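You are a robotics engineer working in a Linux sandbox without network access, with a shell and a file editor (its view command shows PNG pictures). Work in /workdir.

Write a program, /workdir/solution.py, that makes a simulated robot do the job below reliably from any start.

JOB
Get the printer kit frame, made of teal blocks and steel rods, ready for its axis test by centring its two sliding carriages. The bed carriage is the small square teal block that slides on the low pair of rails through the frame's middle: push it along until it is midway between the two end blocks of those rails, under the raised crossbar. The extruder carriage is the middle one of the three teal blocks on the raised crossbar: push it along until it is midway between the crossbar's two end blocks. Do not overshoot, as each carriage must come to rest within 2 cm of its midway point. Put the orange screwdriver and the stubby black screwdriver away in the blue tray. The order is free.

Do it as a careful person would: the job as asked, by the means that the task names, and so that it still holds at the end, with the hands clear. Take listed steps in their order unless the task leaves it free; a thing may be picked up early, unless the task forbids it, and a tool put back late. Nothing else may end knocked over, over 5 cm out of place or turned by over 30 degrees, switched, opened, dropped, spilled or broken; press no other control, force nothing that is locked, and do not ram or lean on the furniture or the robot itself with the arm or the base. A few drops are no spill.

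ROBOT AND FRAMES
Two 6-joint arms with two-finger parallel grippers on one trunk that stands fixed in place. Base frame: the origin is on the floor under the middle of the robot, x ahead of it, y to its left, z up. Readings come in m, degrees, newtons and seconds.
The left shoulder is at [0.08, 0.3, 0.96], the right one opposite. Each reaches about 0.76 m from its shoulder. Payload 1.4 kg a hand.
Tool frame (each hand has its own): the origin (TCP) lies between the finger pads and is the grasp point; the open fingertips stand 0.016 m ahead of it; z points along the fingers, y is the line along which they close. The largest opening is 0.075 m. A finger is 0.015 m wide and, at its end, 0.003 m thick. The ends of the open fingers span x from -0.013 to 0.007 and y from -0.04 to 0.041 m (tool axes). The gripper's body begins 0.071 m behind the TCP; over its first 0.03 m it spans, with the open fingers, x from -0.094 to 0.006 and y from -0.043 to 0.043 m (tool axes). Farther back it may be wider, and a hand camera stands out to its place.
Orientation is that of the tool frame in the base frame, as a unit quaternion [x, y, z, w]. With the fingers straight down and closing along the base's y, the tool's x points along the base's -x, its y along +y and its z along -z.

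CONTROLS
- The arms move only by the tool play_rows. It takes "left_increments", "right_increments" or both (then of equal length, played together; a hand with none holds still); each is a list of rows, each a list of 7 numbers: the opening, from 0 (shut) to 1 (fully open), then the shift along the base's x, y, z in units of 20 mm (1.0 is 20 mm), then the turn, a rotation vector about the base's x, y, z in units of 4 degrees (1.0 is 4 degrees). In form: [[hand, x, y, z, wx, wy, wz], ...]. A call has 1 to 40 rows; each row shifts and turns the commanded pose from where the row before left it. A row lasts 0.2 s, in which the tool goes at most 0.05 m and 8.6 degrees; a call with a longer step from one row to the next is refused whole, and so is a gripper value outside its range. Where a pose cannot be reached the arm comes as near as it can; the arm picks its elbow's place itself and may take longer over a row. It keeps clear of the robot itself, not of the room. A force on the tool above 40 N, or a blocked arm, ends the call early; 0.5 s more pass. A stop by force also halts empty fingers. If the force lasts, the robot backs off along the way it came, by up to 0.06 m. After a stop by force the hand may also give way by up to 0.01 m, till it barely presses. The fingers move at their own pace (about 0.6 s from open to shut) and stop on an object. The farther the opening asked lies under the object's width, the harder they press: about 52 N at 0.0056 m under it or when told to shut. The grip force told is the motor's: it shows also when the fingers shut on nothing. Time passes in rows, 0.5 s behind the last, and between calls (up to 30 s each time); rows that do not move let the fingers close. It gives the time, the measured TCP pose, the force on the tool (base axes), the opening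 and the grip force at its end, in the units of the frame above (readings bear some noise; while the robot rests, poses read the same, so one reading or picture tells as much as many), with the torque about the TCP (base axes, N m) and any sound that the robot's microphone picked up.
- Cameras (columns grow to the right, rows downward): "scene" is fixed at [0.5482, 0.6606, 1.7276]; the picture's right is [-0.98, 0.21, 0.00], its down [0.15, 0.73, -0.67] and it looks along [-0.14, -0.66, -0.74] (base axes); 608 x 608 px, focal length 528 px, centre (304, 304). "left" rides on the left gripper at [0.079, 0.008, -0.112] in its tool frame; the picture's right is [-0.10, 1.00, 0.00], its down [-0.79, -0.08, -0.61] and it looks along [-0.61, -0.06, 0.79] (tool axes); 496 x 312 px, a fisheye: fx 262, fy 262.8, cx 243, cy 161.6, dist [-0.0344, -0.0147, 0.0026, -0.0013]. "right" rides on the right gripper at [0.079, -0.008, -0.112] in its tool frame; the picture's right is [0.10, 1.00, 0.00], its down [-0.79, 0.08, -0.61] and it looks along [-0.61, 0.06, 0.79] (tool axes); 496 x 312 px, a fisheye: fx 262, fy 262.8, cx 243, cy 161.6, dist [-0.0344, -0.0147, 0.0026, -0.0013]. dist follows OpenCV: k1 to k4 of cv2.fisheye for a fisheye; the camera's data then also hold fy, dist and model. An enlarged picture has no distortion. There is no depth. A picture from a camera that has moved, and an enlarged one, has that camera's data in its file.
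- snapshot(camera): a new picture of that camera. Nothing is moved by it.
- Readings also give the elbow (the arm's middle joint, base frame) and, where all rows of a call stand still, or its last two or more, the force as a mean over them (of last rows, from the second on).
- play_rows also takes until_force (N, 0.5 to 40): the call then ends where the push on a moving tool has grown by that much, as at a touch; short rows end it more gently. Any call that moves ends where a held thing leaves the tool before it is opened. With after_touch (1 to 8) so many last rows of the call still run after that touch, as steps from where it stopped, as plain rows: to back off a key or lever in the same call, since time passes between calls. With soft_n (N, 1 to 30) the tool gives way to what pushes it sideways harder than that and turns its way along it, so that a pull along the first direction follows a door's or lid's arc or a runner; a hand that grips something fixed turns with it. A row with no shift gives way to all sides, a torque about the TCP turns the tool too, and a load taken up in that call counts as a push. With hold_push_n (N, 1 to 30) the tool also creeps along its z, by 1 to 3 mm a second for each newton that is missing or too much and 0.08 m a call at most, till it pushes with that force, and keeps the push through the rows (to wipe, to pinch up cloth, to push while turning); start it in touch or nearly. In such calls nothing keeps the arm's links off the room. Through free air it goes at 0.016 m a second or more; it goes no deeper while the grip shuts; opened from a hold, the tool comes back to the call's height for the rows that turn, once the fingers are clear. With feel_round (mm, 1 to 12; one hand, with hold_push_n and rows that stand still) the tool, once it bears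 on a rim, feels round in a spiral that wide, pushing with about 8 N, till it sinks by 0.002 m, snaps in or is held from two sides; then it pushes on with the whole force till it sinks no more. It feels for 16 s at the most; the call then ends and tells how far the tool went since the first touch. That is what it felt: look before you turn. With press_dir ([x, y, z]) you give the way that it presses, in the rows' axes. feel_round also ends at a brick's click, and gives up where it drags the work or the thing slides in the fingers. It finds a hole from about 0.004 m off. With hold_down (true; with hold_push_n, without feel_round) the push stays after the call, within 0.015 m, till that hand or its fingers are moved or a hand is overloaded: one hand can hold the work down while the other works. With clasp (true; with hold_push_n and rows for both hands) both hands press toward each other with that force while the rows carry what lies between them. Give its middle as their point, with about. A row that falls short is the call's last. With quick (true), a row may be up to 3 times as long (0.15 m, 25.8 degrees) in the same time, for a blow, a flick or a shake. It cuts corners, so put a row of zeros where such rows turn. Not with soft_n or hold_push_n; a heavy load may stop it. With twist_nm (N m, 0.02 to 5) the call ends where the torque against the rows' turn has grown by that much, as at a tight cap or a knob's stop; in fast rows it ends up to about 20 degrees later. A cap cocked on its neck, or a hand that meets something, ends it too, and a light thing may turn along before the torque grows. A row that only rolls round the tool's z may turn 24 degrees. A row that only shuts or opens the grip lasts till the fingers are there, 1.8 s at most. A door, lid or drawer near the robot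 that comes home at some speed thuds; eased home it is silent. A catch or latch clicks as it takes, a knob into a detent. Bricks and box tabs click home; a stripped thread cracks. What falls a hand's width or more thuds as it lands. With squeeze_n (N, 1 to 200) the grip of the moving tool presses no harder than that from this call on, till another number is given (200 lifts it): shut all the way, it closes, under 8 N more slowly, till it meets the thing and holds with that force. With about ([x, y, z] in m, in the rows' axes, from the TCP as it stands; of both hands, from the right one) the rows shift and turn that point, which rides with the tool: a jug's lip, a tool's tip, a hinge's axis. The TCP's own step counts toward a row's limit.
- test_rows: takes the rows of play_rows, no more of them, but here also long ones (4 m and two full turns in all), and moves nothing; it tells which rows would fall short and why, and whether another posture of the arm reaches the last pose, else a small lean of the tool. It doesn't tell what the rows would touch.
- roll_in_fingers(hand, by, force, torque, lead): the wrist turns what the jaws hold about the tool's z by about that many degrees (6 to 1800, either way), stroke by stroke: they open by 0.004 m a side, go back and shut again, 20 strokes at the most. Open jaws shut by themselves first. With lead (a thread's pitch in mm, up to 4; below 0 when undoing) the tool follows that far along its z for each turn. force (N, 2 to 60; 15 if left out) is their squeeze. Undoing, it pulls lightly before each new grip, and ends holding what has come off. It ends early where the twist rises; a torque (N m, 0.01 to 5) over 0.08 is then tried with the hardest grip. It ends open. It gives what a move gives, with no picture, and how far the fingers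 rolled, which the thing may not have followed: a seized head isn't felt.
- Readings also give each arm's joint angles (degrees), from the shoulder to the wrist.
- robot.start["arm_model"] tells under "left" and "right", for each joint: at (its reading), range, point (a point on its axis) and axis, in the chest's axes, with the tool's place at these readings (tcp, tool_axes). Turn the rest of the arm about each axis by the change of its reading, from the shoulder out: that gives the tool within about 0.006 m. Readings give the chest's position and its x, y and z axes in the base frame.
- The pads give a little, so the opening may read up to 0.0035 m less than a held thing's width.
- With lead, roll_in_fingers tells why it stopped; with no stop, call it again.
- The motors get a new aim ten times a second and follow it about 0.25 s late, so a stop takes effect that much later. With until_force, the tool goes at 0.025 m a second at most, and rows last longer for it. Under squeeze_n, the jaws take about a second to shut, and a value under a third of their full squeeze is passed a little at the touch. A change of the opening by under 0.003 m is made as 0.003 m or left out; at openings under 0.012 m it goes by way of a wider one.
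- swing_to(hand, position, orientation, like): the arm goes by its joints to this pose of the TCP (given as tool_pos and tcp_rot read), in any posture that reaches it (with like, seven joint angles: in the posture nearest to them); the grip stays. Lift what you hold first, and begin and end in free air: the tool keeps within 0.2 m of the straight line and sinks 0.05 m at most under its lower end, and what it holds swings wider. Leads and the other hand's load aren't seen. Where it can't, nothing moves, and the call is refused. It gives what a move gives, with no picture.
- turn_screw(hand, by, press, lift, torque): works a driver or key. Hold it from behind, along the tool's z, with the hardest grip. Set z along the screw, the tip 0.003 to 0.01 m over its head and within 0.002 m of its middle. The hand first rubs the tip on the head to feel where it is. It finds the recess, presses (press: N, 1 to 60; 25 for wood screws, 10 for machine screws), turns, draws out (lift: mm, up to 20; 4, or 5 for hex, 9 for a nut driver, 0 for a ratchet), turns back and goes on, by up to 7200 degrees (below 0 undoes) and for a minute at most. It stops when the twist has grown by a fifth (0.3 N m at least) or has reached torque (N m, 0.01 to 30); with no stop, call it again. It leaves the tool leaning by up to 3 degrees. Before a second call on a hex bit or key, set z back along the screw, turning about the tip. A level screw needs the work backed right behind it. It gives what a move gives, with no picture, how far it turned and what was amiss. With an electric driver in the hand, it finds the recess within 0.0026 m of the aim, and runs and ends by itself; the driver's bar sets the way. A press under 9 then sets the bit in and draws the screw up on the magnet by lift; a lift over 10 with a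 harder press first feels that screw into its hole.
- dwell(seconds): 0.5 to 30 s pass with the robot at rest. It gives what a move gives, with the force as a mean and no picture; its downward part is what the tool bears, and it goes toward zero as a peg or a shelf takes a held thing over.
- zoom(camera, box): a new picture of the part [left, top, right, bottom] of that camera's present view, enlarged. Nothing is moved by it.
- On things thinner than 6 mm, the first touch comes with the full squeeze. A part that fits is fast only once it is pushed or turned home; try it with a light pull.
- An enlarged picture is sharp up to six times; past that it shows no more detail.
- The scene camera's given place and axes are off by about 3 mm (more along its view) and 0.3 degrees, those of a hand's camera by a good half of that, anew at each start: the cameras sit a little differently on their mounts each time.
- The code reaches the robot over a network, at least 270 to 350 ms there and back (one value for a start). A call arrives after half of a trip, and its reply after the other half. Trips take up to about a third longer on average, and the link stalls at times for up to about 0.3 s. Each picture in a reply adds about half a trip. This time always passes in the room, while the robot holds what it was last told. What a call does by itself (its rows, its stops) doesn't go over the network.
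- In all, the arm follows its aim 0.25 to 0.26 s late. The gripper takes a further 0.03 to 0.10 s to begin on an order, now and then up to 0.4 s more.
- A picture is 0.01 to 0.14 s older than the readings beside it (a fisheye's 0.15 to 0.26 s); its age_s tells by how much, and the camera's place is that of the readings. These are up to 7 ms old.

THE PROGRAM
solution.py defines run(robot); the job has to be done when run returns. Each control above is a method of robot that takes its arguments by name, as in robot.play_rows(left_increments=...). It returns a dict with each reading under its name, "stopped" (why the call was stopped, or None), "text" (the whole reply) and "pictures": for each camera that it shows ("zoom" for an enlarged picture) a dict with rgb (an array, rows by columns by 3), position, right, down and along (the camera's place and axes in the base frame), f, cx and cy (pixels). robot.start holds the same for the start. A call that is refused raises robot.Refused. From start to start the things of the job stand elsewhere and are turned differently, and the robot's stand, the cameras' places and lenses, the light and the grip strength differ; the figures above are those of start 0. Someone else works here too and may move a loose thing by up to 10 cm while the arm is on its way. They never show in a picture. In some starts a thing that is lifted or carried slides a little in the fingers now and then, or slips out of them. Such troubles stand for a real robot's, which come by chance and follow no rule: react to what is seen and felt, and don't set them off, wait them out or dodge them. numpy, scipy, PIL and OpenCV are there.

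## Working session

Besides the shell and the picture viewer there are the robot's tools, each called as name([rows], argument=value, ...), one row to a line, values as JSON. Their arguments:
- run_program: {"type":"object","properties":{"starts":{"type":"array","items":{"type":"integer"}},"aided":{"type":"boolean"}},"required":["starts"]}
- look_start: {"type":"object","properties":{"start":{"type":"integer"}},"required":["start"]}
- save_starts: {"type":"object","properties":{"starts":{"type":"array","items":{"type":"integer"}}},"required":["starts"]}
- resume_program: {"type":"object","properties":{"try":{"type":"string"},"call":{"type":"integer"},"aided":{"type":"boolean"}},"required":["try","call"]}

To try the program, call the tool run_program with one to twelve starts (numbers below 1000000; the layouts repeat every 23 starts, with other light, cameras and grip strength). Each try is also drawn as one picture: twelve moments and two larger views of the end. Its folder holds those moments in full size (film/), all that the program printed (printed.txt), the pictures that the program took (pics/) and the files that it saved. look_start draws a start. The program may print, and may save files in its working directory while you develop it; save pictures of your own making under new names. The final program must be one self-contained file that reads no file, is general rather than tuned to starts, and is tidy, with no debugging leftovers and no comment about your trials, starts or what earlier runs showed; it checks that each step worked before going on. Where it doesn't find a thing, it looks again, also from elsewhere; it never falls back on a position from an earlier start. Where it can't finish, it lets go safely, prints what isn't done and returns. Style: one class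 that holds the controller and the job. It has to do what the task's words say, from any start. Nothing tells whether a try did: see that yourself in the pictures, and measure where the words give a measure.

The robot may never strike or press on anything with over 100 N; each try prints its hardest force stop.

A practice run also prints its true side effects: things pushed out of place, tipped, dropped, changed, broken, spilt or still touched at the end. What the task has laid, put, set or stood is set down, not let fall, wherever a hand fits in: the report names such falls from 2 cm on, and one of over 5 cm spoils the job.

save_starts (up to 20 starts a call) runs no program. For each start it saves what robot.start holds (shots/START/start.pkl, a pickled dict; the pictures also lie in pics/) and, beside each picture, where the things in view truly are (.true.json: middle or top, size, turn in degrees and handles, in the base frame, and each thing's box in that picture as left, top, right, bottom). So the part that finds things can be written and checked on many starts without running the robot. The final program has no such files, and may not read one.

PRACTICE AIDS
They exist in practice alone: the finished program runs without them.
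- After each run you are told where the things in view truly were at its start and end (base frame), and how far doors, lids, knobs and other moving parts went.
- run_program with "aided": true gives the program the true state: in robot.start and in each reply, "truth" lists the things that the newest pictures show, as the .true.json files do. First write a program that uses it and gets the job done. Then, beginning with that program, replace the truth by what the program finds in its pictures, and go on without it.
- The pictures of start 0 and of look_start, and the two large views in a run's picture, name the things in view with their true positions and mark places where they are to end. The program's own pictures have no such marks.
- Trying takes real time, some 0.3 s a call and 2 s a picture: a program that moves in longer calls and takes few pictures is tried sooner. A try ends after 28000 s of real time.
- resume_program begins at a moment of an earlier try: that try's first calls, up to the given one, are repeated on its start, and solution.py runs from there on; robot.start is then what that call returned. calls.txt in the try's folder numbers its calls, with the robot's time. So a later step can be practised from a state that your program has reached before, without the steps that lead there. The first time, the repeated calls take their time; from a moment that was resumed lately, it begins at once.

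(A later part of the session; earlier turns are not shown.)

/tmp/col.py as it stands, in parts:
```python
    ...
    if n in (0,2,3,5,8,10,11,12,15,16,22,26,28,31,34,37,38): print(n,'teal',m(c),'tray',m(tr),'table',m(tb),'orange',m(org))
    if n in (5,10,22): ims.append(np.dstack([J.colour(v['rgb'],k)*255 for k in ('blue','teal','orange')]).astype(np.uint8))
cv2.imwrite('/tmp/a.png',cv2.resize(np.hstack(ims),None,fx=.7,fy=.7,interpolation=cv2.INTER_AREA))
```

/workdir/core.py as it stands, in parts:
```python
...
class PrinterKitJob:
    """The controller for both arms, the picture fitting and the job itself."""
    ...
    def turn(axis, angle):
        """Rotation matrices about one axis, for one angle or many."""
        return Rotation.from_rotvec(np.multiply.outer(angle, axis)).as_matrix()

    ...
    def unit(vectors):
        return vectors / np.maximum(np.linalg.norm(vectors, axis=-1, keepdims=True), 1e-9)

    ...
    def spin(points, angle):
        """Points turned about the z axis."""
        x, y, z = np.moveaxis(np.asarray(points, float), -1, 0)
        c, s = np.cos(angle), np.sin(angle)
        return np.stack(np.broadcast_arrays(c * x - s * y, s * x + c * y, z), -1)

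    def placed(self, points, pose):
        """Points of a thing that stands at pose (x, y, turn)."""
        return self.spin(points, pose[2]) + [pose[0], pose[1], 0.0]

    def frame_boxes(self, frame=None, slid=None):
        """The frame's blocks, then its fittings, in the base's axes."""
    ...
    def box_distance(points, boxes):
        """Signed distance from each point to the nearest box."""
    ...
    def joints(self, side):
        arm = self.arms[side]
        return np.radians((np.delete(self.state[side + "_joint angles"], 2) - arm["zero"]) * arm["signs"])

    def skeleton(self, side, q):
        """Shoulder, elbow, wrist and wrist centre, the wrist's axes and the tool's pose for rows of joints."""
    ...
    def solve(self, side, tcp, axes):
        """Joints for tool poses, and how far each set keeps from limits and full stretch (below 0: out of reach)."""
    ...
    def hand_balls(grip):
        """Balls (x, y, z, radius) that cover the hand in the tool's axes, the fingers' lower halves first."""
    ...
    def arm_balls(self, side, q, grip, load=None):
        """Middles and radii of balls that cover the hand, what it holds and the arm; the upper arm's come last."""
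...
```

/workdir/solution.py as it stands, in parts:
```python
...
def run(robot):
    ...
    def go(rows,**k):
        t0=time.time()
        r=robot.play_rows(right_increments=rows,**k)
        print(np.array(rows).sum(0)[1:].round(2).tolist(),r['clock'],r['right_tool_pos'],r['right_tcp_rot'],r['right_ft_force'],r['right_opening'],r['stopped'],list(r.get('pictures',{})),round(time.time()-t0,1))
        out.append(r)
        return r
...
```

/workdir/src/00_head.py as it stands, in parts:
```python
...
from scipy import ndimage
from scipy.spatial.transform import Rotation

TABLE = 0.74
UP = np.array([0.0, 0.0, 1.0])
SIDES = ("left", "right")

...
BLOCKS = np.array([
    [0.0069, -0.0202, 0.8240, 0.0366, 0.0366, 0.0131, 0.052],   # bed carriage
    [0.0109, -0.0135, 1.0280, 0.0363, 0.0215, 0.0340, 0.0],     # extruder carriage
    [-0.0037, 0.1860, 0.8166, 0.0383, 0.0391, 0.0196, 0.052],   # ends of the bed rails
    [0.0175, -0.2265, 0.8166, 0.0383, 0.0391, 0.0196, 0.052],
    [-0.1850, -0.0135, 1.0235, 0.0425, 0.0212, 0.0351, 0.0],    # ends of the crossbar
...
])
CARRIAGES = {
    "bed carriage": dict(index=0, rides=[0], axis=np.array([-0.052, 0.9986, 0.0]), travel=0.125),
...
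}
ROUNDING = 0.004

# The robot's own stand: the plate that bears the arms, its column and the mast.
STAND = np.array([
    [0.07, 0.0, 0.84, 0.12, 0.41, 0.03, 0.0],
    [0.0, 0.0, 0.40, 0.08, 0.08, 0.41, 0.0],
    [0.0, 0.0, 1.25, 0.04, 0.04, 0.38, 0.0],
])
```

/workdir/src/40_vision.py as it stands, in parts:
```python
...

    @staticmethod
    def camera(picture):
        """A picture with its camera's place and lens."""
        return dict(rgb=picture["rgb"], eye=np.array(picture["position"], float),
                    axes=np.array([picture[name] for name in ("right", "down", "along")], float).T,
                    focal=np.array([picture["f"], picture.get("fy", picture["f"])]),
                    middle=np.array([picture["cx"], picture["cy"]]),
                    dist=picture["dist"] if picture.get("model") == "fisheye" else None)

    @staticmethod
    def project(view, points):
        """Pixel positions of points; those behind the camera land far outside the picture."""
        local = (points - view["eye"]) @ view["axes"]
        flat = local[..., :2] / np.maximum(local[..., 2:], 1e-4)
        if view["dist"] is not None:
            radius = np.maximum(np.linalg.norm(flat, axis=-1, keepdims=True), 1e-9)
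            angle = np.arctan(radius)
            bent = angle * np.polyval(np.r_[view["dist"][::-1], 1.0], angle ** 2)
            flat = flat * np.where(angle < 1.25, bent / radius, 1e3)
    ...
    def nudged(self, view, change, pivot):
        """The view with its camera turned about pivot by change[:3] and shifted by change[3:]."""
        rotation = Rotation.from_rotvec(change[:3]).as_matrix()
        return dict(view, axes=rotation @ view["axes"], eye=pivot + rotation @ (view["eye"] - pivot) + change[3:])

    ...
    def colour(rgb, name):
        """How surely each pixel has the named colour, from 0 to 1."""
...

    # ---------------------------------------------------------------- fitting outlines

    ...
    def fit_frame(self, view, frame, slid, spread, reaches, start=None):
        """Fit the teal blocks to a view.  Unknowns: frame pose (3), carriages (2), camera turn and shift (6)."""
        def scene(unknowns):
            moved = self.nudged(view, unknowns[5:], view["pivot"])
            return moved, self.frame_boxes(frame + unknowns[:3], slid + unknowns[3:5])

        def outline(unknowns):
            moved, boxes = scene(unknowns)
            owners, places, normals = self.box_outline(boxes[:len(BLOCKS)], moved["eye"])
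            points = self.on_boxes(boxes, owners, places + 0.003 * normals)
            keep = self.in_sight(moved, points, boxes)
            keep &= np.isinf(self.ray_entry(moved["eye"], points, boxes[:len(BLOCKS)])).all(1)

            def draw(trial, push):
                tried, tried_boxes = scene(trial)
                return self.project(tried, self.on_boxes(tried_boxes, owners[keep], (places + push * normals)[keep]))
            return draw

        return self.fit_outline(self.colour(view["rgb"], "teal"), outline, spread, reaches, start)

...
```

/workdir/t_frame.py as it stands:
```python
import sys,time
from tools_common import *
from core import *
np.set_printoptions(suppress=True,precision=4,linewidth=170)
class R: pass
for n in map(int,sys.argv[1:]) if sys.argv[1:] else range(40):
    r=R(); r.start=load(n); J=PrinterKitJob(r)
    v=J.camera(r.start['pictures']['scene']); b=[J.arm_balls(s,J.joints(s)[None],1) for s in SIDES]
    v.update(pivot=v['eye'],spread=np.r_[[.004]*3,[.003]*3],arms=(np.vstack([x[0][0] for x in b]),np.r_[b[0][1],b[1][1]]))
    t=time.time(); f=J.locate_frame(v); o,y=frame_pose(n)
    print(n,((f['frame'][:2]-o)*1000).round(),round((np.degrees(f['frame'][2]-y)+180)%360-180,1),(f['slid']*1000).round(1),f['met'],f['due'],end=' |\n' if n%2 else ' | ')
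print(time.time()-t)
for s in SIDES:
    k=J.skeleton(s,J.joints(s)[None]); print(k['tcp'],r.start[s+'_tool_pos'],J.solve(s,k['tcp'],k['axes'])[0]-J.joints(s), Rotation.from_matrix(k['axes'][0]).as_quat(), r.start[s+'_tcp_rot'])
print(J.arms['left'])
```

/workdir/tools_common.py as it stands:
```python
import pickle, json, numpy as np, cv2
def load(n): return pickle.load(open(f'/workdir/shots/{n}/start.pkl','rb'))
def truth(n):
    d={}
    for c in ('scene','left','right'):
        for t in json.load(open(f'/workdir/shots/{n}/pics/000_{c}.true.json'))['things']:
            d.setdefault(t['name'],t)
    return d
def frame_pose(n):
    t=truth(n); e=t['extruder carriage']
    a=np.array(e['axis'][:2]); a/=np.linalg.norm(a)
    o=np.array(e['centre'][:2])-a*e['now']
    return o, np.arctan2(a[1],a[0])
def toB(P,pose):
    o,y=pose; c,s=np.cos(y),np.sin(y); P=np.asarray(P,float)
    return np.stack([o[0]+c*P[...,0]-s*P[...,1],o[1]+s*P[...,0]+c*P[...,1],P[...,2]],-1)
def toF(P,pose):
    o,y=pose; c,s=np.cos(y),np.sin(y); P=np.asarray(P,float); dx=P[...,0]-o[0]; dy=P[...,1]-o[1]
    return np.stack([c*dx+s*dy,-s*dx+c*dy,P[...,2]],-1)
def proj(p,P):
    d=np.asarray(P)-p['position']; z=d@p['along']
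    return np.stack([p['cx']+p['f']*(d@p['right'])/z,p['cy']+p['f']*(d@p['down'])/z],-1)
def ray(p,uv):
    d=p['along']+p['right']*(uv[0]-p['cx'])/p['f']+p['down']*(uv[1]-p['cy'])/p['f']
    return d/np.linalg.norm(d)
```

View /tmp/a.png

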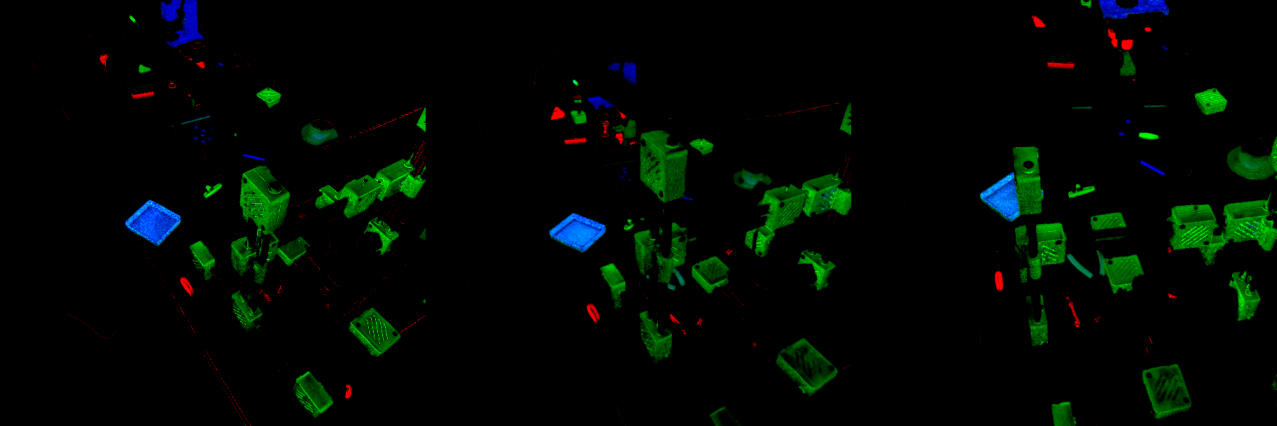

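```bash
cd /workdir; python3 - <<'E'
s=open('src/40_vision.py').read()
a=s.index('    @staticmethod\n    def colour'); b=s.index('    # ---------------------------------------------------------------- fitting outlines')
s=s[:a]+'''    @staticmethod
    def colours(rgb):
        """How surely each pixel is teal, blue or orange (0 to 1), judged against the picture's own greys."""
        level = np.log(cv2.GaussianBlur(rgb.astype(np.float32), (0, 0), 0.7) + 12)
        cool, deep = level[..., 1] - level[..., 0], level[..., 2] - level[..., 1]
        grey = (np.abs(cool + 0.02) < 0.12) & (np.abs(deep + 0.08) < 0.2) & (np.abs(level[..., 1] - 4.75) < 0.55)
        if grey.any():
            cool, deep = cool - np.median(cool[grey]), deep - np.median(deep[grey])

        def ramp(values, low, high):
            return np.clip((values - low) / (high - low), 0, 1)

        return dict(teal=ramp(cool, 0.06, 0.22) * ramp(deep - 0.4 * cool, 0.2, 0.12) * ramp(deep, -0.15, -0.05),
                    blue=ramp(cool, 0.08, 0.22) * ramp(deep - 0.3 * cool, 0.1, 0.2),
                    orange=ramp(deep, -0.2, -0.45) * ramp(cool, -0.02, -0.1) * ramp(deep - 0.9 * cool, 0.0, -0.15),
                    light=level.max(-1))

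'''+s[b:]
s=s.replace('self.colour(view["rgb"], "teal")','view["teal"]')
s=s.replace('''    @staticmethod
    def camera(picture):
        """A picture with its camera's place and lens."""
        return dict(rgb=picture["rgb"], eye''','''    def camera(self, picture):
        """A picture's colours with its camera's place and lens."""
        return dict(self.colours(picture["rgb"]), rgb=picture["rgb"], eye''')
open('src/40_vision.py','w').write(s)
E
cat src/[0-8]*.py > core.py; python3 t_frame.py | head -20; sed -i 's/J.colour(v\[.rgb.\],k)/v[k]/; s/^    if n in (0,2.*//; s/(5,10,22)/(10,22,38)/' /tmp/col.py; python3 /tmp/col.py
```

```text
0 [-4. -1.] 0.2 [76.3 87.4] 298 349 | 1 [ 2. -2.] 0.0 [75.7 86.9] 176 239 |
2 [-1.  2.] -0.2 [73.7 89.4] 350 393 | 3 [-5. -4.] 0.2 [73.  95.4] 159 261 |
4 [-6.  0.] 0.4 [75.7 88.8] 275 338 | 5 [0. 3.] -0.5 [73.  90.7] 174 348 |
6 [-1.  0.] -0.0 [73.6 89.8] 301 349 | 7 [ 3. -4.] -0.1 [76.1 86. ] 284 388 |
8 [-1. -1.] -0.1 [74.3 90.9] 333 410 | 9 [-5.  7.] 0.2 [73.7 88.5] 318 399 |
10 [-5.  1.] -0.1 [100.9  85.5] 189 324 | 11 [0. 0.] -0.1 [75.1 88.6] 193 326 |
12 [-2.  3.] 0.1 [73.5 89. ] 202 270 | 13 [4. 1.] 0.4 [74.6 87. ] 300 367 |
14 [2. 8.] 0.3 [74.1 89.7] 313 387 | 15 [ 3. -5.] -0.1 [73.7 90.5] 338 400 |
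16 [-3.  5.] -0.1 [73. 85.] 206 291 | 17 [3. 6.] 0.5 [75.3 90. ] 363 445 |
18 [ 3. -0.] 0.6 [73.5 89.3] 205 262 | 19 [ 2. -4.] -0.4 [72.8 87.9] 389 484 |
20 [-4.  9.] -0.1 [73.4 89.6] 224 270 | 21 [7. 5.] 0.5 [75.2 91. ] 369 449 |
22 [-7.  5.] -0.4 [73.  90.1] 190 378 | 23 [-6. -5.] 0.0 [77.2 86.6] 322 443 |
24 [1. 4.] 0.1 [75.9 86.6] 233 286 | 25 [-5.  2.] 0.0 [84.1 91.7] 306 372 |
26 [-1.  7.] 0.3 [82.  90.3] 269 348 | 27 [ 6. -4.] -0.1 [74.6 90.7] 353 445 |
28 [-2.  3.] 0.3 [74.8 89.9] 245 311 | 29 [-2.  2.] 0.1 [73.9 95. ] 203 297 |
30 [-4.  2.] 0.1 [73.9 88. ] 373 463 | 31 [3. 6.] 0.2 [74.2 85.2] 277 386 |
32 [-0. -0.] 0.5 [73.9 90.7] 266 345 | 33 [ 0. -3.] 0.3 [75.8 86.3] 177 245 |
34 [-8.  5.] -0.0 [73.7 90.2] 234 270 | 35 [-6. -3.] 0.1 [76.5 87.7] 315 380 |
36 [-2. -2.] 0.2 [74.1 89. ] 295 361 | 37 [ 6. -2.] 0.4 [74.5 87.1] 278 343 |
38 [-5. -1.] 0.1 [77.5 88. ] 309 415 | 39 [4. 1.] 0.1 [77.8 86.5] 305 376 |
```

View /tmp/a.png

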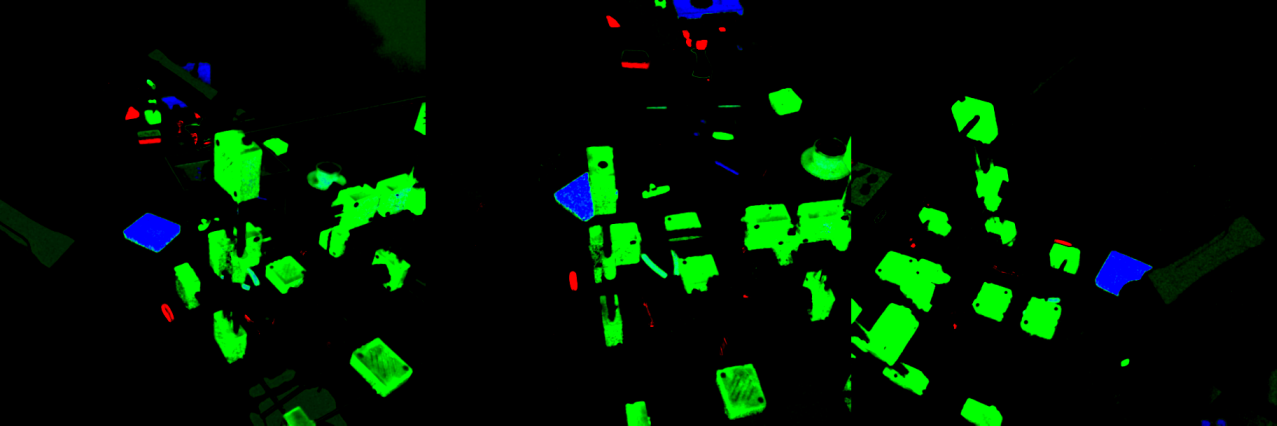

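```bash
cd /workdir; cat > src/30_motion.py <<'E'

    # ---------------------------------------------------------------- keeping clear

    def clearance(self, side, q, grip=None, load=None, floor=CLUTTER, boxes=None, fingertips=True):
        """The least gap between the arm and everything known, for each row of joints."""
        grip = self.grip[side] if grip is None else grip
        boxes = self.frame_boxes() if boxes is None else boxes
        balls, radii, hand = self.arm_balls(side, np.reshape(q, (-1, 6)), grip, load)
        room = self.box_distance(balls + self.shift[side], boxes) - radii
        room = np.minimum(room, balls[..., 2] + self.shift[side][2] - radii - floor)
        if not fingertips:
            room = room[:, FINGERTIP_BALLS:]
        free = balls[:, :-UPPER_ARM_BALLS]
        stand = self.box_distance(free, STAND) - radii[:-UPPER_ARM_BALLS]
        other = SIDES[1 - SIDES.index(side)]
        others, other_radii, _ = self.arm_balls(other, self.joints(other)[None], self.grip[other])
        stout = other_radii > 0.015
        gaps = [room.min(1), stand.min(1)]
        for middle, radius in zip(others[0, stout], other_radii[stout]):
            gaps.append((np.linalg.norm(balls - middle, axis=2) - radii).min(1) - radius - 0.02)
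        for index in range(-UPPER_ARM_BALLS + 1, 0):
            own = np.linalg.norm(balls[:, :hand] - balls[:, index, None], axis=2) - radii[:hand]
            gaps.append(own.min(1) - radii[index] + 0.01)
        return np.minimum.reduce(gaps)

    def reach(self, side, tcp, axes):
        """Joints and their slack for true tool poses."""
        return self.solve(side, tcp - self.shift[side], axes)

    @staticmethod
    def between(start, end, step=0.035):
        """Rows of joints from just after start to end."""
        count = int(np.linalg.norm((end - start) * JOINT_WEIGHTS) / step) + 1
        return start + np.linspace(0, 1, count + 1)[1:, None] * (end - start)

    def route(self, side, goal, load=None, margin=0.035):
        """Joint waypoints to goal that keep a margin, or what room there is near the two ends; None if none."""
        start = self.joints(side)
        ends = np.array([start, goal])
        room = self.clearance(side, ends, load=load) - 0.002

        def free(first, last):
            path = self.between(first, last)
            away = np.linalg.norm((path[:, None] - ends) * JOINT_WEIGHTS, axis=2)
            need = np.minimum((room + 0.04 * np.maximum(away - 0.05, 0)).min(1), margin)
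            return bool((self.clearance(side, path, load=load) >= need).all())

        path = [start, goal] if free(start, goal) else self.search_route(side, ends, free)
        if path is None:
            return None
        for _ in range(40 * (len(path) > 2)):
            first, last = np.sort(self.random.choice(len(path) - 1, 2, replace=False))
            cut = [path[i] + self.random.random() * (path[i + 1] - path[i]) for i in (first, last)]
            if free(*cut):
                path = path[:first + 1] + cut + path[last + 1:]
        return path

    def search_route(self, side, ends, free):
        """Grow a tree of free moves from each end until they meet, the hand staying near and above both ends."""
        tcps = self.skeleton(side, ends)["tcp"]
        limits = self.arms[side]["limits"]
        low = np.maximum(ends.min(0) - 0.9, limits[:, 0] + 0.1)
        high = np.minimum(ends.max(0) + 0.9, limits[:, 1] - 0.1)
        samples = self.random.uniform(low, high, (6000, 6))
        part = self.skeleton(side, samples)
        near = ((part["tcp"] > tcps.min(0) - [0.15, 0.15, 0.0]) & (part["tcp"] < tcps.max(0) + [0.1, 0.15, 0.2])).all(1)
        near &= self.solve(side, part["tcp"], part["axes"])[1] > 0.05
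        trees = [[[ends[0]]], [[ends[1]]]]

        def nearest(tree, q):
            return min(tree, key=lambda branch: np.linalg.norm((branch[-1] - q) * JOINT_WEIGHTS))

        for count, sample in enumerate(samples[near][:800]):
            own, other = trees[count % 2], trees[1 - count % 2]
            branch = nearest(own, sample)
            step = sample - branch[-1]
            new = branch[-1] + step * min(1, 0.4 / np.linalg.norm(step * JOINT_WEIGHTS))
            if free(branch[-1], new):
                own.append(branch + [new])
                across = nearest(other, new)
                if free(new, across[-1]):
                    path = own[-1] + across[::-1]
                    return path[::-1] if count % 2 else path
        return None

    # ---------------------------------------------------------------- moving

    def read_pose(self, side):
        return (np.array(self.state[side + "_tool_pos"]),
                Rotation.from_quat(self.state[side + "_tcp_rot"]).as_matrix())

    def pose(self, side):
        """Where the tool truly is, as far as the last look tells."""
        tcp, axes = self.read_pose(side)
        return tcp + self.shift[side], axes @ self.twist[side]

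    def play(self, side, rows, **options):
        """Play rows on one arm; returns why they ended early, or None."""
        for first in range(0, len(rows), 40):
            chunk = np.asarray(rows[first:first + 40], float).tolist()
            self.state.update(self.robot.play_rows(**{side + "_increments": chunk}, **options))
            if self.state["stopped"]:
                return self.state["stopped"]
        return None

    def follow(self, side, tcps, axes, speed, **options):
        """Take the tool through poses as they are read, gathering and losing speed gently."""
        tcp, now = self.read_pose(side)
        tcps, turns = np.vstack([tcp, tcps]), Rotation.from_matrix(np.concatenate([[now], axes]))
        angles = (turns[1:] * turns[:-1].inv()).magnitude()
        lengths = np.maximum(np.linalg.norm(np.diff(tcps, axis=0), axis=1), 0.25 * angles) + 1e-9
        marks = np.r_[0, np.cumsum(lengths)]
        count = int(marks[-1] / (0.2 * speed)) + 2
        pace = np.minimum(np.minimum(np.arange(count), np.arange(count)[::-1]) + 1, 2)
        stops = np.minimum(np.r_[0, np.cumsum(pace)] / pace.sum(), 1) * marks[-1]
        points = np.stack([np.interp(stops, marks, tcps[:, i]) for i in range(3)], 1)
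        turned = Slerp(marks, turns)(stops)
        rows = np.c_[np.full(count, self.grip[side]), np.diff(points, axis=0) / 0.02,
                     (turned[1:] * turned[:-1].inv()).as_rotvec(degrees=True) / 4]
        return self.play(side, rows, **options)

    def glide(self, side, tcp, axes=None, speed=0.08, **options):
        """A straight move to a true pose; without axes the tool keeps its turn."""
        axes = self.read_pose(side)[1] if axes is None else axes @ self.twist[side].T
        return self.follow(side, [tcp - self.shift[side]], [axes], speed, **options)

    def settle(self, side, tcp, axes, within=0.002):
        """Glide to a true pose and take up what the soft joints leave over."""
        for _ in range(4):
            stopped = self.glide(side, tcp, axes)
            if stopped or np.linalg.norm(self.pose(side)[0] - tcp) < within:
                return stopped
        return None

    def travel(self, side, goal, load=None, speed=0.14):
        """Go to a set of joints by a way that keeps clear of everything known; returns why it ended early."""
        for margin in (0.035, 0.022, 0.012):
            path = self.route(side, goal, load, margin)
            if path is not None:
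                part = self.skeleton(side, np.vstack([self.between(*leg) for leg in zip(path, path[1:])]))
                return self.follow(side, part["tcp"], part["axes"], speed)
        return "no clear way"

    def set_grip(self, side, grip):
        self.grip[side] = grip
        self.play(side, [[grip, 0, 0, 0, 0, 0, 0]] * 2)
E
python3 - <<'E'
s=open('/workdir/src/00_head.py').read()
s=s.replace("import Rotation\n","import Rotation, Slerp\n").replace('TABLE = 0.74\n','TABLE = 0.74\nCLUTTER = TABLE + 0.04      # small things lie about up to this height\n')
s+='''FINGERTIP_BALLS = 12
UPPER_ARM_BALLS = 7
JOINT_WEIGHTS = np.array([1.3, 1.3, 1.1, 0.7, 0.5, 0.35])    # roughly how far each joint sweeps the hand
'''
open('/workdir/src/00_head.py','w').write(s)
s=open('/workdir/src/40_vision.py').read()
s=s.replace('''    @staticmethod
    def project(view''','''    def view(self, name, picture):
        """A picture of the named camera, with how far off that camera may be and where the arms were."""
        view = self.camera(picture)
        middles, radii = [], []
        for side in SIDES:
            balls, sizes, _ = self.arm_balls(side, self.joints(side)[None], self.state[side + "_opening"] / 0.075)
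            own = side == name
            keep = np.linalg.norm(balls[0] - view["eye"], axis=1) > (0.05 if own else 0)
            middles.append(balls[0, keep] + (0 if own else self.shift[side]))
            radii.append(sizes[keep] + (0.002 if own else 0.008))
        view["arms"] = np.vstack(middles), np.concatenate(radii)
        if name == "scene":
            return dict(view, name=name, pivot=view["eye"], spread=np.repeat([0.004, 0.003], 3))
        tcp, axes = self.read_pose(name)
        return dict(view, name=name, pivot=tcp, tool=axes, spread=np.repeat([0.05, 0.008], 3))

    def snapshot(self, name):
        return self.view(name, self.robot.snapshot(camera=name)["pictures"][name])

    @staticmethod
    def project(view''')
s=s.replace('''        return dict(view, axes=rotation @ view["axes"], eye=pivot + rotation @ (view["eye"] - pivot) + change[3:])''','''
        def moved(points):
            return pivot + (points - pivot) @ rotation.T + change[3:]

        arms = view["arms"] if view["name"] == "scene" else (moved(view["arms"][0]), view["arms"][1])
        return dict(view, axes=rotation @ view["axes"], eye=moved(view["eye"]), arms=arms)''')
open('/workdir/src/40_vision.py','w').write(s)
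E
cat src/[0-8]*.py > core.py
cat > t_push.py <<'E'
import sys,time
from tools_common import *
from core import *
np.set_printoptions(suppress=True,precision=3,linewidth=170)
class R: pass
def job(n):
    r=R(); r.start=load(n); J=PrinterKitJob(r); o,y=frame_pose(n); J.frame=np.r_[o,y]; J.slid=np.array([.075,.089]); return J
if __name__=='__main__':
  for n in range(23):
    J=job(n)
    print(n,J.frame,[ (J.state[s+'_tool_pos'],J.clearance(s,J.joints(s)).round(3).tolist()) for s in SIDES])
E
python3 t_push.py
```

```text
0 [0.704 0.076 0.785] [([0.3978, 0.3002, 0.8853], [0.089]), ([0.3977, -0.2999, 0.8842], [0.088])]
1 [0.704 0.005 0.785] [([0.3983, 0.3006, 0.8854], [0.089]), ([0.3975, -0.3026, 0.8843], [0.088])]
2 [ 0.502 -0.494  0.   ] [([0.3983, 0.3008, 0.886], [0.09]), ([0.1893, -0.6282, 0.8901], [0.023])]
3 [0.704 0.005 0.785] [([0.3948, 0.2972, 0.8874], [0.091]), ([0.397, -0.2989, 0.8842], [0.088])]
4 [0.704 0.005 0.785] [([0.3976, 0.2993, 0.8857], [0.089]), ([0.3985, -0.2996, 0.8843], [0.088])]
5 [0.704 0.076 0.785] [([0.3963, 0.3004, 0.886], [0.09]), ([0.3976, -0.2978, 0.8842], [0.088])]
6 [0.704 0.217 0.785] [([0.3992, 0.2994, 0.8852], [0.065]), ([0.3965, -0.3, 0.8847], [0.089])]
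7 [ 0.552 -0.544  0.   ] [([0.3982, 0.3013, 0.8859], [0.09]), ([0.1891, -0.6282, 0.8901], [0.045])]
8 [0.704 0.005 0.785] [([0.3932, 0.2975, 0.8901], [0.091]), ([0.3972, -0.3015, 0.8845], [0.088])]
9 [ 0.552 -0.494  0.   ] [([0.3966, 0.2996, 0.8845], [0.089]), ([0.1864, -0.6239, 0.8861], [0.065])]
10 [0.704 0.076 0.785] [([0.3972, 0.3002, 0.8851], [0.089]), ([0.3969, -0.3, 0.8844], [0.088])]
11 [0.704 0.076 0.785] [([0.397, 0.2976, 0.8847], [0.088]), ([0.3999, -0.2973, 0.8845], [0.088])]
12 [0.704 0.005 0.785] [([0.3978, 0.2974, 0.8847], [0.089]), ([0.394, -0.3013, 0.8842], [0.088])]
13 [ 0.552 -0.544  0.   ] [([0.3987, 0.3013, 0.8871], [0.091]), ([0.1876, -0.6221, 0.886], [0.045])]
14 [ 0.552 -0.544  0.   ] [([0.398, 0.2999, 0.8845], [0.088]), ([0.1873, -0.63, 0.8898], [0.046])]
15 [0.704 0.005 0.785] [([0.3965, 0.3031, 0.8857], [0.089]), ([0.3981, -0.3005, 0.8842], [0.088])]
16 [ 0.552 -0.494  0.   ] [([0.3942, 0.3003, 0.8913], [0.091]), ([0.1873, -0.622, 0.8869], [0.063])]
17 [ 0.552 -0.494  0.   ] [([0.3982, 0.2995, 0.8857], [0.09]), ([0.1913, -0.6285, 0.8908], [0.063])]
18 [0.704 0.005 0.785] [([0.4, 0.3, 0.8857], [0.089]), ([0.3981, -0.3027, 0.8844], [0.088])]
19 [0.704 0.076 0.785] [([0.3981, 0.3009, 0.8853], [0.089]), ([0.3965, -0.3004, 0.8842], [0.088])]
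20 [0.704 0.076 0.785] [([0.3967, 0.3023, 0.884], [0.088]), ([0.3983, -0.2995, 0.8843], [0.088])]
21 [ 0.602 -0.494  0.   ] [([0.3978, 0.2995, 0.8853], [0.089]), ([0.1909, -0.6287, 0.8905], [0.09])]
22 [0.704 0.005 0.785] [([0.3939, 0.2994, 0.8911], [0.091]), ([0.3971, -0.303, 0.8843], [0.088])]
```

```bash
cd /workdir; python3 - <<'E'
s=open('/workdir/src/00_head.py').read()
a=s.index('CARRIAGES = {'); b=s.index('ROUNDING')
s=s[:a]+'''# rides: the boxes that slide with it; spot and half: the middle of the part that is pushed, from the block's
# middle, and half its length; touch: the point of the shut fingers that goes there; dips: their slopes in degrees.
CARRIAGES = {
    "bed carriage": dict(
        index=0, rides=[0], axis=np.array([-0.052, 0.9986, 0.0]), travel=0.125,
        spot=np.array([0.0, 0.0, 0.003]), half=0.0366, touch=np.array([-0.003, 0.0, 0.016]),
        dips=range(35, 71, 7), lean=0.3),
    "extruder carriage": dict(
        index=1, rides=[1, len(BLOCKS), len(BLOCKS) + 1], axis=np.array([1.0, 0.0, 0.0]), travel=0.11,
        spot=np.array([0.002, 0.06, -0.005]), half=0.0275, touch=np.array([-0.006, 0.0, 0.002]),
        dips=range(15, 61, 9), lean=-0.35),
}
'''+s[b:]
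open('/workdir/src/00_head.py','w').write(s)
E
cat > src/60_push.py <<'E'

    # ---------------------------------------------------------------- pushing a carriage

    def pushing_tcp(self, carriage, sense, axes, slid):
        """Where the TCP is when the shut fingers touch a carriage that stands at slid, on its side of that sense."""
        back = self.spin(sense * carriage["axis"], self.frame[2])
        middle = BLOCKS[carriage["index"], :3] + carriage["spot"] + slid * carriage["axis"]
        tips = self.hand_balls(0.0)[:8]
        lead = (((tips[:, :3] - carriage["touch"]) * -(back @ axes)[..., None, :]).sum(-1) + 0.8 * tips[:, 3]).max(-1)
        return self.placed(middle, self.frame) + np.multiply.outer(carriage["half"] + lead, back) - axes @ carriage["touch"]

    def plan_push(self, carriage):
        """The arm and tool axes that push a carriage to its midway point with the most room."""
        way = self.slid[carriage["index"]]
        sense = np.sign(way)
        back = self.spin(sense * carriage["axis"], self.frame[2])
        turns = np.array(list(itertools.product(range(0, 360, 12), carriage["dips"], range(0, 360, 30))), float)
        options = Rotation.from_euler("ZYZ", turns + [0, 90, 0], degrees=True).as_matrix()
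        options = options[options[:, :, 2] @ -back > carriage["lean"]]
        plans = []
        for side in SIDES:
            stations = [(self.pushing_tcp(carriage, sense, options, at), at - 0.02 * sense)
                        for at in np.linspace(way + 0.015 * sense, -0.005 * sense, 4)]
            hover = stations[0][0] + 0.07 * self.unit(UP * (carriage["index"] == 0) - options[:, :, 2])
            stations.append((hover, way))
            solved = [self.reach(side, tcp, options) for tcp, _ in stations]
            slack = np.min([slack for _, slack in solved], axis=0)
            able = np.flatnonzero(slack > 0.1)
            if not len(able):
                continue
            room = np.min([self.clearance(side, q[able], 0.0, boxes=self.frame_boxes(slid=np.where(
                np.arange(2) == carriage["index"], at, self.slid)), fingertips=False)
                for (q, _), (_, at) in zip(solved, stations)], axis=0)
            body = np.min([self.clearance(side, q[able], 0.0, fingers=False) for q, _ in solved[:1] + solved[3:]], axis=0)
            q = solved[-1][0][able]
            merit = (np.minimum(room, 0.02) + np.minimum(body, 0.045) + 0.03 * np.minimum(slack[able], 0.5)
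                     - 0.003 * np.abs(q[:, 4:]).sum(1))
            best = merit.argmax()
            plans.append(dict(side=side, axes=options[able[best]], hover=hover[able[best]], joints=q[best],
                              sense=sense, back=back, room=min(room[best], body[best]), merit=merit[best], body=body[best], slack=slack[able[best]]))
        plans = [plan for plan in plans if plan["room"] > 0.004]
        return sorted(plans, key=lambda plan: -plan["merit"])
E
python3 - <<'E'
s=open('/workdir/src/30_motion.py').read()
s=s.replace('boxes=None, fingertips=True):','boxes=None, skip=0):').replace('''        if not fingertips:
            room = room[:, FINGERTIP_BALLS:]
''','').replace('gaps = [room.min(1), stand.min(1)]','gaps = [room[:, skip:].min(1), stand.min(1)]').replace('for each row of joints."""\n        grip =','for each row of joints.\n\n        The first skip balls of the hand may touch the work.\n        """\n        grip =')
open('/workdir/src/30_motion.py','w').write(s)
s=open('/workdir/src/60_push.py').read()
s=s.replace('fingertips=False','skip=FINGERTIP_BALLS').replace('fingers=False','skip=FINGER_BALLS')
open('/workdir/src/60_push.py','w').write(s)
s=open('/workdir/src/00_head.py').read()
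s=s.replace('FINGERTIP_BALLS = 12\n','FINGERTIP_BALLS = 12\nFINGER_BALLS = 24\n')
open('/workdir/src/00_head.py','w').write(s)
E
cat src/[0-8]*.py > core.py
cat > /tmp/p.py <<'E'
import sys; sys.path.insert(0,'/workdir')
from t_push import *
for n in (0,1,6,2,7,9,21):
    J=job(n)
    for name,c in CARRIAGES.items():
        t=time.time(); P=J.plan_push(c)
        for p in P[:2]:
            z=J.spin(p['axes'].T,-J.frame[2]); J.grip[p['side']]=0; t1=time.time(); r=J.route(p['side'],p['joints'])
            print(n,name[:3],p['side'],'z',z[2].round(2),'x',z[0].round(2),'q',np.degrees(p['joints']).round(),'room %.3f body %.3f slack %.2f'%(p['room'],p['body'],p['slack']),r and len(r),'%.1f %.1f'%(t1-t,time.time()-t1))
        J.slid[c['index']]=0
E
python3 /tmp/p.py
```

```text
0 bed left z [ 0.4  -0.62 -0.67] x [-0.73  0.21 -0.64] q [-13.  31.  95.   6.  -0. -30.] room 0.012 body 0.035 slack 0.32 7 0.1 0.1
0 ext left z [ 0.15 -0.95 -0.26] x [ 0.99  0.16 -0.  ] q [  3.  42.  72.  -6.  37. 102.] room 0.005 body 0.036 slack 0.21 2 0.0 0.0
1 bed left z [ 0.45 -0.69 -0.57] x [-0.69  0.14 -0.71] q [-22.  33.  99.  -6.  -8. -36.] room 0.007 body 0.025 slack 0.30 7 0.1 0.1
1 ext left z [ 0.15 -0.95 -0.26] x [ 0.99  0.16 -0.  ] q [-5. 42. 72. -7. 30. 99.] room 0.005 body 0.036 slack 0.13 2 0.0 0.0
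6 bed left z [ 0.4  -0.62 -0.67] x [-0.73  0.21 -0.64] q [  6.  30.  97.   6.  13. -18.] room 0.012 body 0.035 slack 0.57 7 0.1 0.1
2 bed right z [ 0.44 -0.49 -0.75] x [-0.5   0.56 -0.66] q [  0.  16. 109.  25.  29.  40.] room 0.020 body 0.028 slack 0.79 None 0.2 3.1
7 bed right z [ 0.44 -0.49 -0.75] x [-0.5   0.56 -0.66] q [-7. 27. 95. 25. 26. 34.] room 0.020 body 0.028 slack 0.85 14 0.1 1.3
9 bed right z [ 0.44 -0.49 -0.75] x [-0.5   0.56 -0.66] q [ 0. 27. 94. 29. 29. 40.] room 0.020 body 0.027 slack 0.79 14 0.1 1.4
21 bed right z [ 0.37 -0.42 -0.83] x [-0.74 -0.67  0.  ] q [  4.  47.  63.  48.  26. -43.] room 0.019 body 0.027 slack 0.51 14 0.1 0.6
```

```bash
cd /workdir; python3 - <<'E'
s=open('/workdir/src/00_head.py').read()
a=s.index('# rides:'); b=s.index('ROUNDING')
s=s[:a]+'''# rides: the boxes that slide with it.  part and size: the middle (from the block's) and half size of what is
# pushed.  touch: the point of the shut fingers that is aimed at the height and depth of aim on that part.
CARRIAGES = {
    "bed carriage": dict(
        index=0, rides=[0], axis=np.array([-0.052, 0.9986, 0.0]), travel=0.125,
        part=np.zeros(3), size=np.array([0.0366, 0.0366, 0.0131]), aim=np.array([0.0, 0.0, 0.003]),
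        touch=np.array([-0.003, 0.0, 0.016]), dips=range(35, 71, 7), with_tips=True),
    "extruder carriage": dict(
        index=1, rides=[len(BLOCKS), 1, len(BLOCKS) + 1], axis=np.array([1.0, 0.0, 0.0]), travel=0.11,
        part=np.array([0.002, 0.048, -0.005]), size=np.array([0.0275, 0.0275, 0.008]), aim=np.array([0.0, 0.022, 0.0]),
        touch=np.array([-0.008, 0.0, -0.004]), dips=range(0, 41, 8), with_tips=False),
}
'''+s[b:]
s=s.replace('''# The robot's own stand''','''# profile: (distance from the butt, radius); hold: where the handle is gripped; parts: the colour up to each distance.
SCREWDRIVERS = {
    "stubby black screwdriver": dict(
        profile=np.array([(0.0, 0.0105), (0.006, 0.0122), (0.016, 0.013), (0.028, 0.0118), (0.039, 0.009),
                          (0.046, 0.0095), (0.054, 0.004), (0.055, 0.0022), (0.072, 0.0022)]),
        hold=0.019, parts=(("dark", 0.052),)),
    "orange screwdriver": dict(
        profile=np.array([(0.0, 0.005), (0.005, 0.0075), (0.018, 0.008), (0.036, 0.0072), (0.050, 0.0055),
                          (0.057, 0.0058), (0.065, 0.003), (0.066, 0.002), (0.112, 0.002)]),
        hold=0.028, parts=(("orange", 0.050), ("dark", 0.063))),
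}
TRAY = np.array([0.065, 0.060, 0.014])    # half size
TRAY_WALL = 0.003

# The robot's own stand''')
open('/workdir/src/00_head.py','w').write(s)
s=open('/workdir/src/30_motion.py').read()
a=s.index('        low = np.maximum(ends.min(0)'); b=s.index('        near &= self.solve')
s=s[:a]+'''        low, high = limits[:, 0] + 0.1, limits[:, 1] - 0.1
        low[[0, 1]], high[0] = (ends[:, 0].min() - 0.3, -1.0), ends[:, 0].max() + 0.3
        samples = self.random.uniform(low, high, (20000, 6))
        part = self.skeleton(side, samples)
        near = ((part["tcp"] > tcps.min(0) - [0.2, 0.15, 0.0]) & (part["tcp"] < tcps.max(0) + [0.1, 0.15, 0.3])).all(1)
'''+s[b:]
s=s.replace('''        trees = [[[ends''','''        samples = samples[near][:1500]
        samples = samples[self.clearance(side, samples) > 0.02]
        trees = [[[ends''').replace('samples[near][:800]','samples')
open('/workdir/src/30_motion.py','w').write(s)
E
cat > src/60_push.py <<'E'

    # ---------------------------------------------------------------- pushing a carriage

    def pushing_tcp(self, carriage, back, axes):
        """For each set of tool axes, the TCP at which the shut fingers touch the centred carriage from side back."""
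        middle = self.placed(BLOCKS[carriage["index"], :3] + carriage["part"], self.frame)
        part = np.r_[middle, carriage["size"], BLOCKS[carriage["index"], 6] + self.frame[2]][None]
        fingers = self.hand_balls(0.0)[:FINGER_BALLS]
        aim = middle + self.spin(carriage["aim"], self.frame[2]) - axes @ carriage["touch"]
        balls = aim[:, None] + fingers[:, :3] @ axes.transpose(0, 2, 1)
        leads = np.arange(0.02, 0.08, 0.001)
        gaps = (self.box_distance(balls + leads[:, None, None, None] * back, part) - 0.85 * fingers[:, 3]).min(2)
        return aim + leads[(gaps < 0).sum(0).clip(0, len(leads) - 1), None] * back

    def plan_push(self, carriage):
        """Ways to push a carriage to its midway point, one for each arm that can, the roomiest first."""
        index, way = carriage["index"], self.slid[carriage["index"]]
        back = self.spin(np.sign(way) * carriage["axis"], self.frame[2])
        turns = np.array(list(itertools.product(range(0, 360, 6), carriage["dips"], range(0, 360, 20))), float)
        options = Rotation.from_euler("ZYZ", turns + [0, 90, 0], degrees=True).as_matrix()
        if carriage["with_tips"]:
            square = options[:, :, 2] @ -back + 0.4
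        else:
            square = np.abs(options[:, :, 1] @ back) + 0.3 * options[:, :, 2] @ -back - np.abs(options[:, 2, 1])
        options, square = options[square > 0.55], square[square > 0.55]
        centred = self.pushing_tcp(carriage, back, options)
        away = self.unit(UP * carriage["with_tips"] - options[:, :, 2])
        stations = [(centred + (abs(way) + 0.012) * back + 0.07 * away, way), (centred + (abs(way) + 0.012) * back, way),
                    (centred + abs(way) / 2 * back, way / 2), (centred, 0.0)]
        plans = []
        for side in SIDES:
            joints, slack = zip(*[self.reach(side, tcp, options) for tcp, _ in stations])
            able = np.flatnonzero(np.min(slack, axis=0) > 0.03)
            if not len(able):
                continue
            fingers, body = [], []
            for q, (_, at) in zip(joints, stations):
                boxes = self.frame_boxes(slid=np.where(np.arange(2) == index, at, self.slid))
                body.append(self.clearance(side, q[able], 0.0, boxes=boxes, skip=FINGER_BALLS))
                fingers.append(self.clearance(side, q[able], 0.0, boxes=np.delete(boxes, carriage["rides"][0], axis=0),
                                              skip=FINGERTIP_BALLS * carriage["with_tips"]))
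            fingers, body, slack = np.min(fingers, axis=0), np.min(body, axis=0), np.min(slack, axis=0)[able]
            merit = (np.minimum(fingers, 0.02) + np.minimum(body, 0.04) + 0.04 * np.minimum(slack, 0.3)
                     + 0.06 * np.minimum(square[able], 0.95) - 0.002 * np.abs(joints[1][able, 4:]).sum(1))
            best = np.where(np.minimum(fingers, body) > 0.006, merit, -np.inf).argmax()
            if min(fingers[best], body[best]) > 0.006:
                pick = able[best]
                plans.append(dict(side=side, axes=options[pick], centred=centred[pick], away=away[pick], back=back,
                                  joints=joints[0][pick], merit=merit[best], dbg=(fingers[best], body[best], slack[best], square[pick])))
        return sorted(plans, key=lambda plan: -plan["merit"])
E
cat > src/70_tools.py <<'E'

    # ---------------------------------------------------------------- picking and placing

    @staticmethod
    def radius(tool):
        return tool["profile"][:, 1].max()

    def tool_balls(self, tool):
        """Balls that cover a screwdriver, along its own x from the place where it is gripped."""
        along = np.linspace(0.006, tool["profile"][-1, 0] - 0.002, 9)
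        return np.c_[along - tool["hold"], np.zeros((9, 2)), np.interp(along, *tool["profile"].T) + 0.001]

    def wide_grip(self, tool):
        return (2 * self.radius(tool) + 0.026) / 0.075

    def grasps(self, tool):
        """Tool axes and TCPs in the screwdriver's own axes, the fingertips at the table, and how deep they grip."""
        turns = np.array(list(itertools.product(range(-20, 21, 4), range(-42, 43, 7), (0, 180))), float)
        axes = Rotation.from_euler("XYZ", turns + [0, 180, 0], degrees=True).as_matrix()
        half = 0.0375 * self.wide_grip(tool) + 0.003
        depth = (self.radius(tool) - 0.001 - 0.008 * np.abs(axes[:, 2, 0]) - half * np.abs(axes[:, 2, 1])) / -axes[:, 2, 2]
        held = np.c_[np.full(len(axes), -0.003), np.zeros(len(axes)), 0.016 - depth]
        bite = depth + 0.006 * np.abs(axes[:, 2, 0])
        keep = bite > 0.0035
        return axes[keep], -np.einsum("nij,nj->ni", axes, held)[keep], bite[keep]

    def plan_grasp(self, tool, pose, boxes):
        """Ways to grip a screwdriver that lies at pose, the roomiest first."""
        own_axes, own_tcps, bite = self.grasps(tool)
        axes = self.turn(UP, pose[2]) @ own_axes
        tcps = self.placed(own_tcps, pose) + (TABLE + self.radius(tool)) * UP
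        plans = []
        for side in SIDES:
            joints, slack = zip(*[self.reach(side, tcps + lift * UP, axes) for lift in (0.0, 0.03, HOVER)])
            slack = np.min(slack, axis=0)
            able = np.flatnonzero(slack > 0.05)
            if not len(able):
                continue
            room = np.min([self.clearance(side, q[able], self.wide_grip(tool), boxes=boxes, floor=0.0) for q in joints], axis=0)
            merit = (np.minimum(room, 0.035) + 0.03 * np.minimum(slack[able], 0.3) + 2 * np.minimum(bite[able], 0.008)
                     + 0.03 * -axes[able, 2, 2] - 0.002 * np.abs(joints[0][able, 4:]).sum(1))
            for best in np.argsort(-merit)[:25]:
                pick = able[best]
                if room[best] > 0.003:
                    plans.append(dict(side=side, own_axes=own_axes[pick], own_tcp=own_tcps[pick], joints=joints[2][pick],
                                      merit=merit[best], dbg=(room[best], slack[pick], bite[pick])))
        return sorted(plans, key=lambda plan: -plan["merit"])
E
echo 'HOVER = 0.06                # how far above a grasp the hand stops to look' >> src/00_head.py
cat src/[0-8]*.py > core.py
cat > /tmp/p.py <<'E'
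import sys; sys.path.insert(0,'/workdir')
from t_push import *
for n in (0,1,6,2,7,9,21):
    J=job(n)
    def show(name,p,ax,t):
        z=J.spin(ax.T,-J.frame[2]); J.grip[p['side']]=0; t1=time.time(); r=J.route(p['side'],p['joints'])
        print(n,name[:3],p['side'][0],'z',z[2].round(2),'x',z[0].round(1),'q',np.degrees(p['joints']).round(),np.array(p['dbg']),r and len(r),'%.1f %.1f'%(t1-t,time.time()-t1))
    for (name,c),v in zip(SCREWDRIVERS.items(),(-.028,.133)):
        pose=np.r_[J.placed([-.272,v,0],J.frame)[:2],J.frame[2]-np.pi/2]
        t=time.time(); P=J.plan_grasp(c,pose,J.frame_boxes())
        for s in SIDES:
            for p in [p for p in P if p['side']==s][:1]: show(name,p,J.turn(UP,pose[2])@p['own_axes'],t)
    for name,c in CARRIAGES.items():
        t=time.time(); P=J.plan_push(c)
        for p in P[:2]: show(name,p,p['axes'],t)
        J.slid[c['index']]=0
E
python3 /tmp/p.py | sed 's/  */ /g'
```

```text
0 stu l z [ 0.1 -0.67 -0.74] x [ 0.1 0.7 -0.7] q [-45. 63. 52. 22. -6. 6.] [0.013 0.322 0.008] 15 0.0 0.5
0 stu r z [ 0.28 -0. -0.96] x [ 0. 1. -0.] q [12. 49. 73. 45. -9. 58.] [0.023 0.676 0.004] 2 0.5 0.0
0 ora l z [ 0.07 -0.12 -0.99] x [ 0. 1. -0.1] q [-44. 57. 56. 60. -4. 2.] [0.006 0.385 0.005] 12 0.0 0.4
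0 ora r z [ 0.07 -0.12 -0.99] x [ 0. 1. -0.1] q [35. 43. 81. 50. 6. 80.] [0.006 0.657 0.005] 11 0.4 0.4
0 bed l z [ 0.1 -0.65 -0.75] x [ 0.8 0.5 -0.3] q [-13. 34. 87. 20. 15. 78.] [0.015 0.036 0.238 1.052] 7 0.7 0.2
0 ext l z [ 0.26 -0.97 0. ] x [ 0. -0. -1.] q [ 5. 44. 81. -35. 35. -0.] [0.03 0.048 0.306 0.888] 10 0.1 0.3
1 stu r z [ 0.28 -0. -0.96] x [ 0. 1. -0.] q [ 4. 47. 76. 45. -10. 50.] [0.023 0.735 0.004] 2 0.0 0.0
1 ora l z [ 0.07 -0.24 -0.97] x [ 0. 1. -0.2] q [-49. 65. 41. 61. -5. -3.] [0.006 0.12 0.005] 15 0.0 0.4
1 ora r z [ 0.07 -0.24 -0.97] x [ 0. 1. -0.2] q [30. 34. 97. 42. 12. 75.] [0.006 0.756 0.005] 14 0.4 0.3
1 bed l z [ 0.4 -0.62 -0.67] x [-0.8 0.1 -0.6] q [-21. 36. 89. 8. -6. -46.] [0.011 0.032 0.088 1.043] 8 0.4 0.3
1 bed r z [ 0.76 -0.29 -0.57] x [-0.4 -0.9 -0.1] q [ 42. 51. 73. 3. 15. -69.] [0.008 0.011 0.303 0.733] 11 0.6 0.5
1 ext l z [ 0.26 -0.97 0. ] x [ 0. -0. -1.] q [ -3. 44. 81. -35. 27. -0.] [0.03 0.048 0.259 0.888] 2 0.1 0.0
6 stu l z [ 0.19 -0.36 -0.91] x [ 0.1 0.9 -0.4] q [-35. 59. 54. 44. -8. 13.] [0.018 0.353 0.006] 9 0.0 0.4
6 stu r z [ 0.27 0.12 -0.95] x [-0. 1. 0.1] q [ 25. 68. 38. 62. -12. 71.] [0.023 0.07 0.004] 2 0.4 0.0
6 ora l z [ 0.14 -0. -0.99] x [ 0. 1. -0.] q [-32. 42. 84. 52. -8. 13.] [0.012 0.629 0.004] 12 0.0 0.3
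6 bed l z [ 0.36 -0.55 -0.75] x [-0.7 0.4 -0.6] q [ 4. 34. 85. 21. 10. -8.] [0.018 0.032 0.321 0.968] 2 0.7 0.0
6 ext l z [ 0.36 -0.93 0. ] x [ 0. -0. -1.] q [ 18. 48. 74. -32. 42. -0.] [0.029 0.043 0.177 0.826] 8 0.1 0.3
2 stu r z [ 0.27 0.12 -0.95] x [-0. 1. 0.1] q [-67. 20. 121. 39. -17. 22.] [0.022 0.862 0.004] 2 0.0 0.0
2 bed r z [ 0.49 -0.44 -0.75] x [-0.8 0.2 -0.6] q [ 0. 16. 110. 21. 26. 14.] [0.019 0.034 0.844 0.864] 16 0.9 0.9
2 ext r z [ 0.39 -0.88 -0.28] x [-0.1 0.3 -1. ] q [ 6. 46. 50. 37. 66. 41.] [0.03 0.034 0.141 0.796] 14 0.1 1.5
7 stu r z [ 0.28 -0. -0.96] x [-0. 1. -0.] q [-61. 26. 111. 35. -14. 30.] [0.023 0.928 0.004] 2 0.0 0.0
7 ora r z [ 0.07 -0.24 -0.97] x [ 0. 1. -0.2] q [-27. 1. 142. 27. 11. 62.] [0.006 0.49 0.005] 16 0.0 0.4
7 bed r z [ 0.49 -0.44 -0.75] x [-0.8 0.2 -0.6] q [-7. 26. 96. 22. 22. 8.] [0.019 0.034 0.911 0.864] 14 0.9 0.4
7 ext r z [ 0.41 -0.91 0. ] x [ 0. -0. -1.] q [ 3. 55. 61. -26. 69. -0.] [0.03 0.04 0.104 0.792] 11 0.1 0.7
9 stu r z [ 0.28 -0. -0.96] x [-0. 1. -0.] q [-57. 18. 123. 30. -13. 34.] [0.023 0.84 0.004] 2 0.0 0.0
9 ora r z [ 0.07 -0.24 -0.97] x [ 0. 1. -0.2] q [-16. -2. 145. 29. 12. 74.] [0.006 0.426 0.005] 15 0.0 1.6
9 bed r z [ 0.44 -0.49 -0.75] x [-0.5 0.6 -0.7] q [-0. 27. 94. 29. 29. 40.] [0.021 0.03 0.792 0.91 ] 14 0.8 0.5
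9 ext r z [ 0.5 -0.87 0. ] x [ 0. -0. -1.] q [ 7. 50. 70. -30. 67. -0.] [0.03 0.034 0.135 0.716] 10 0.1 1.0
21 stu r z [ 0.28 -0. -0.96] x [-0. 1. -0.] q [-50. 23. 116. 30. -12. 41.] [0.023 0.97 0.004] 2 0.0 0.0
21 ora r z [ 0.07 -0.24 -0.97] x [ 0. 1. -0.2] q [-13. 8. 134. 31. 13. 77.] [0.006 0.633 0.005] 9 0.0 0.8
21 bed r z [ 0.33 -0.57 -0.75] x [-0.9 -0.4 -0.1] q [ 6. 54. 52. 55. 37. -20.] [0.014 0.032 0.315 0.984] 14 0.8 0.6
```

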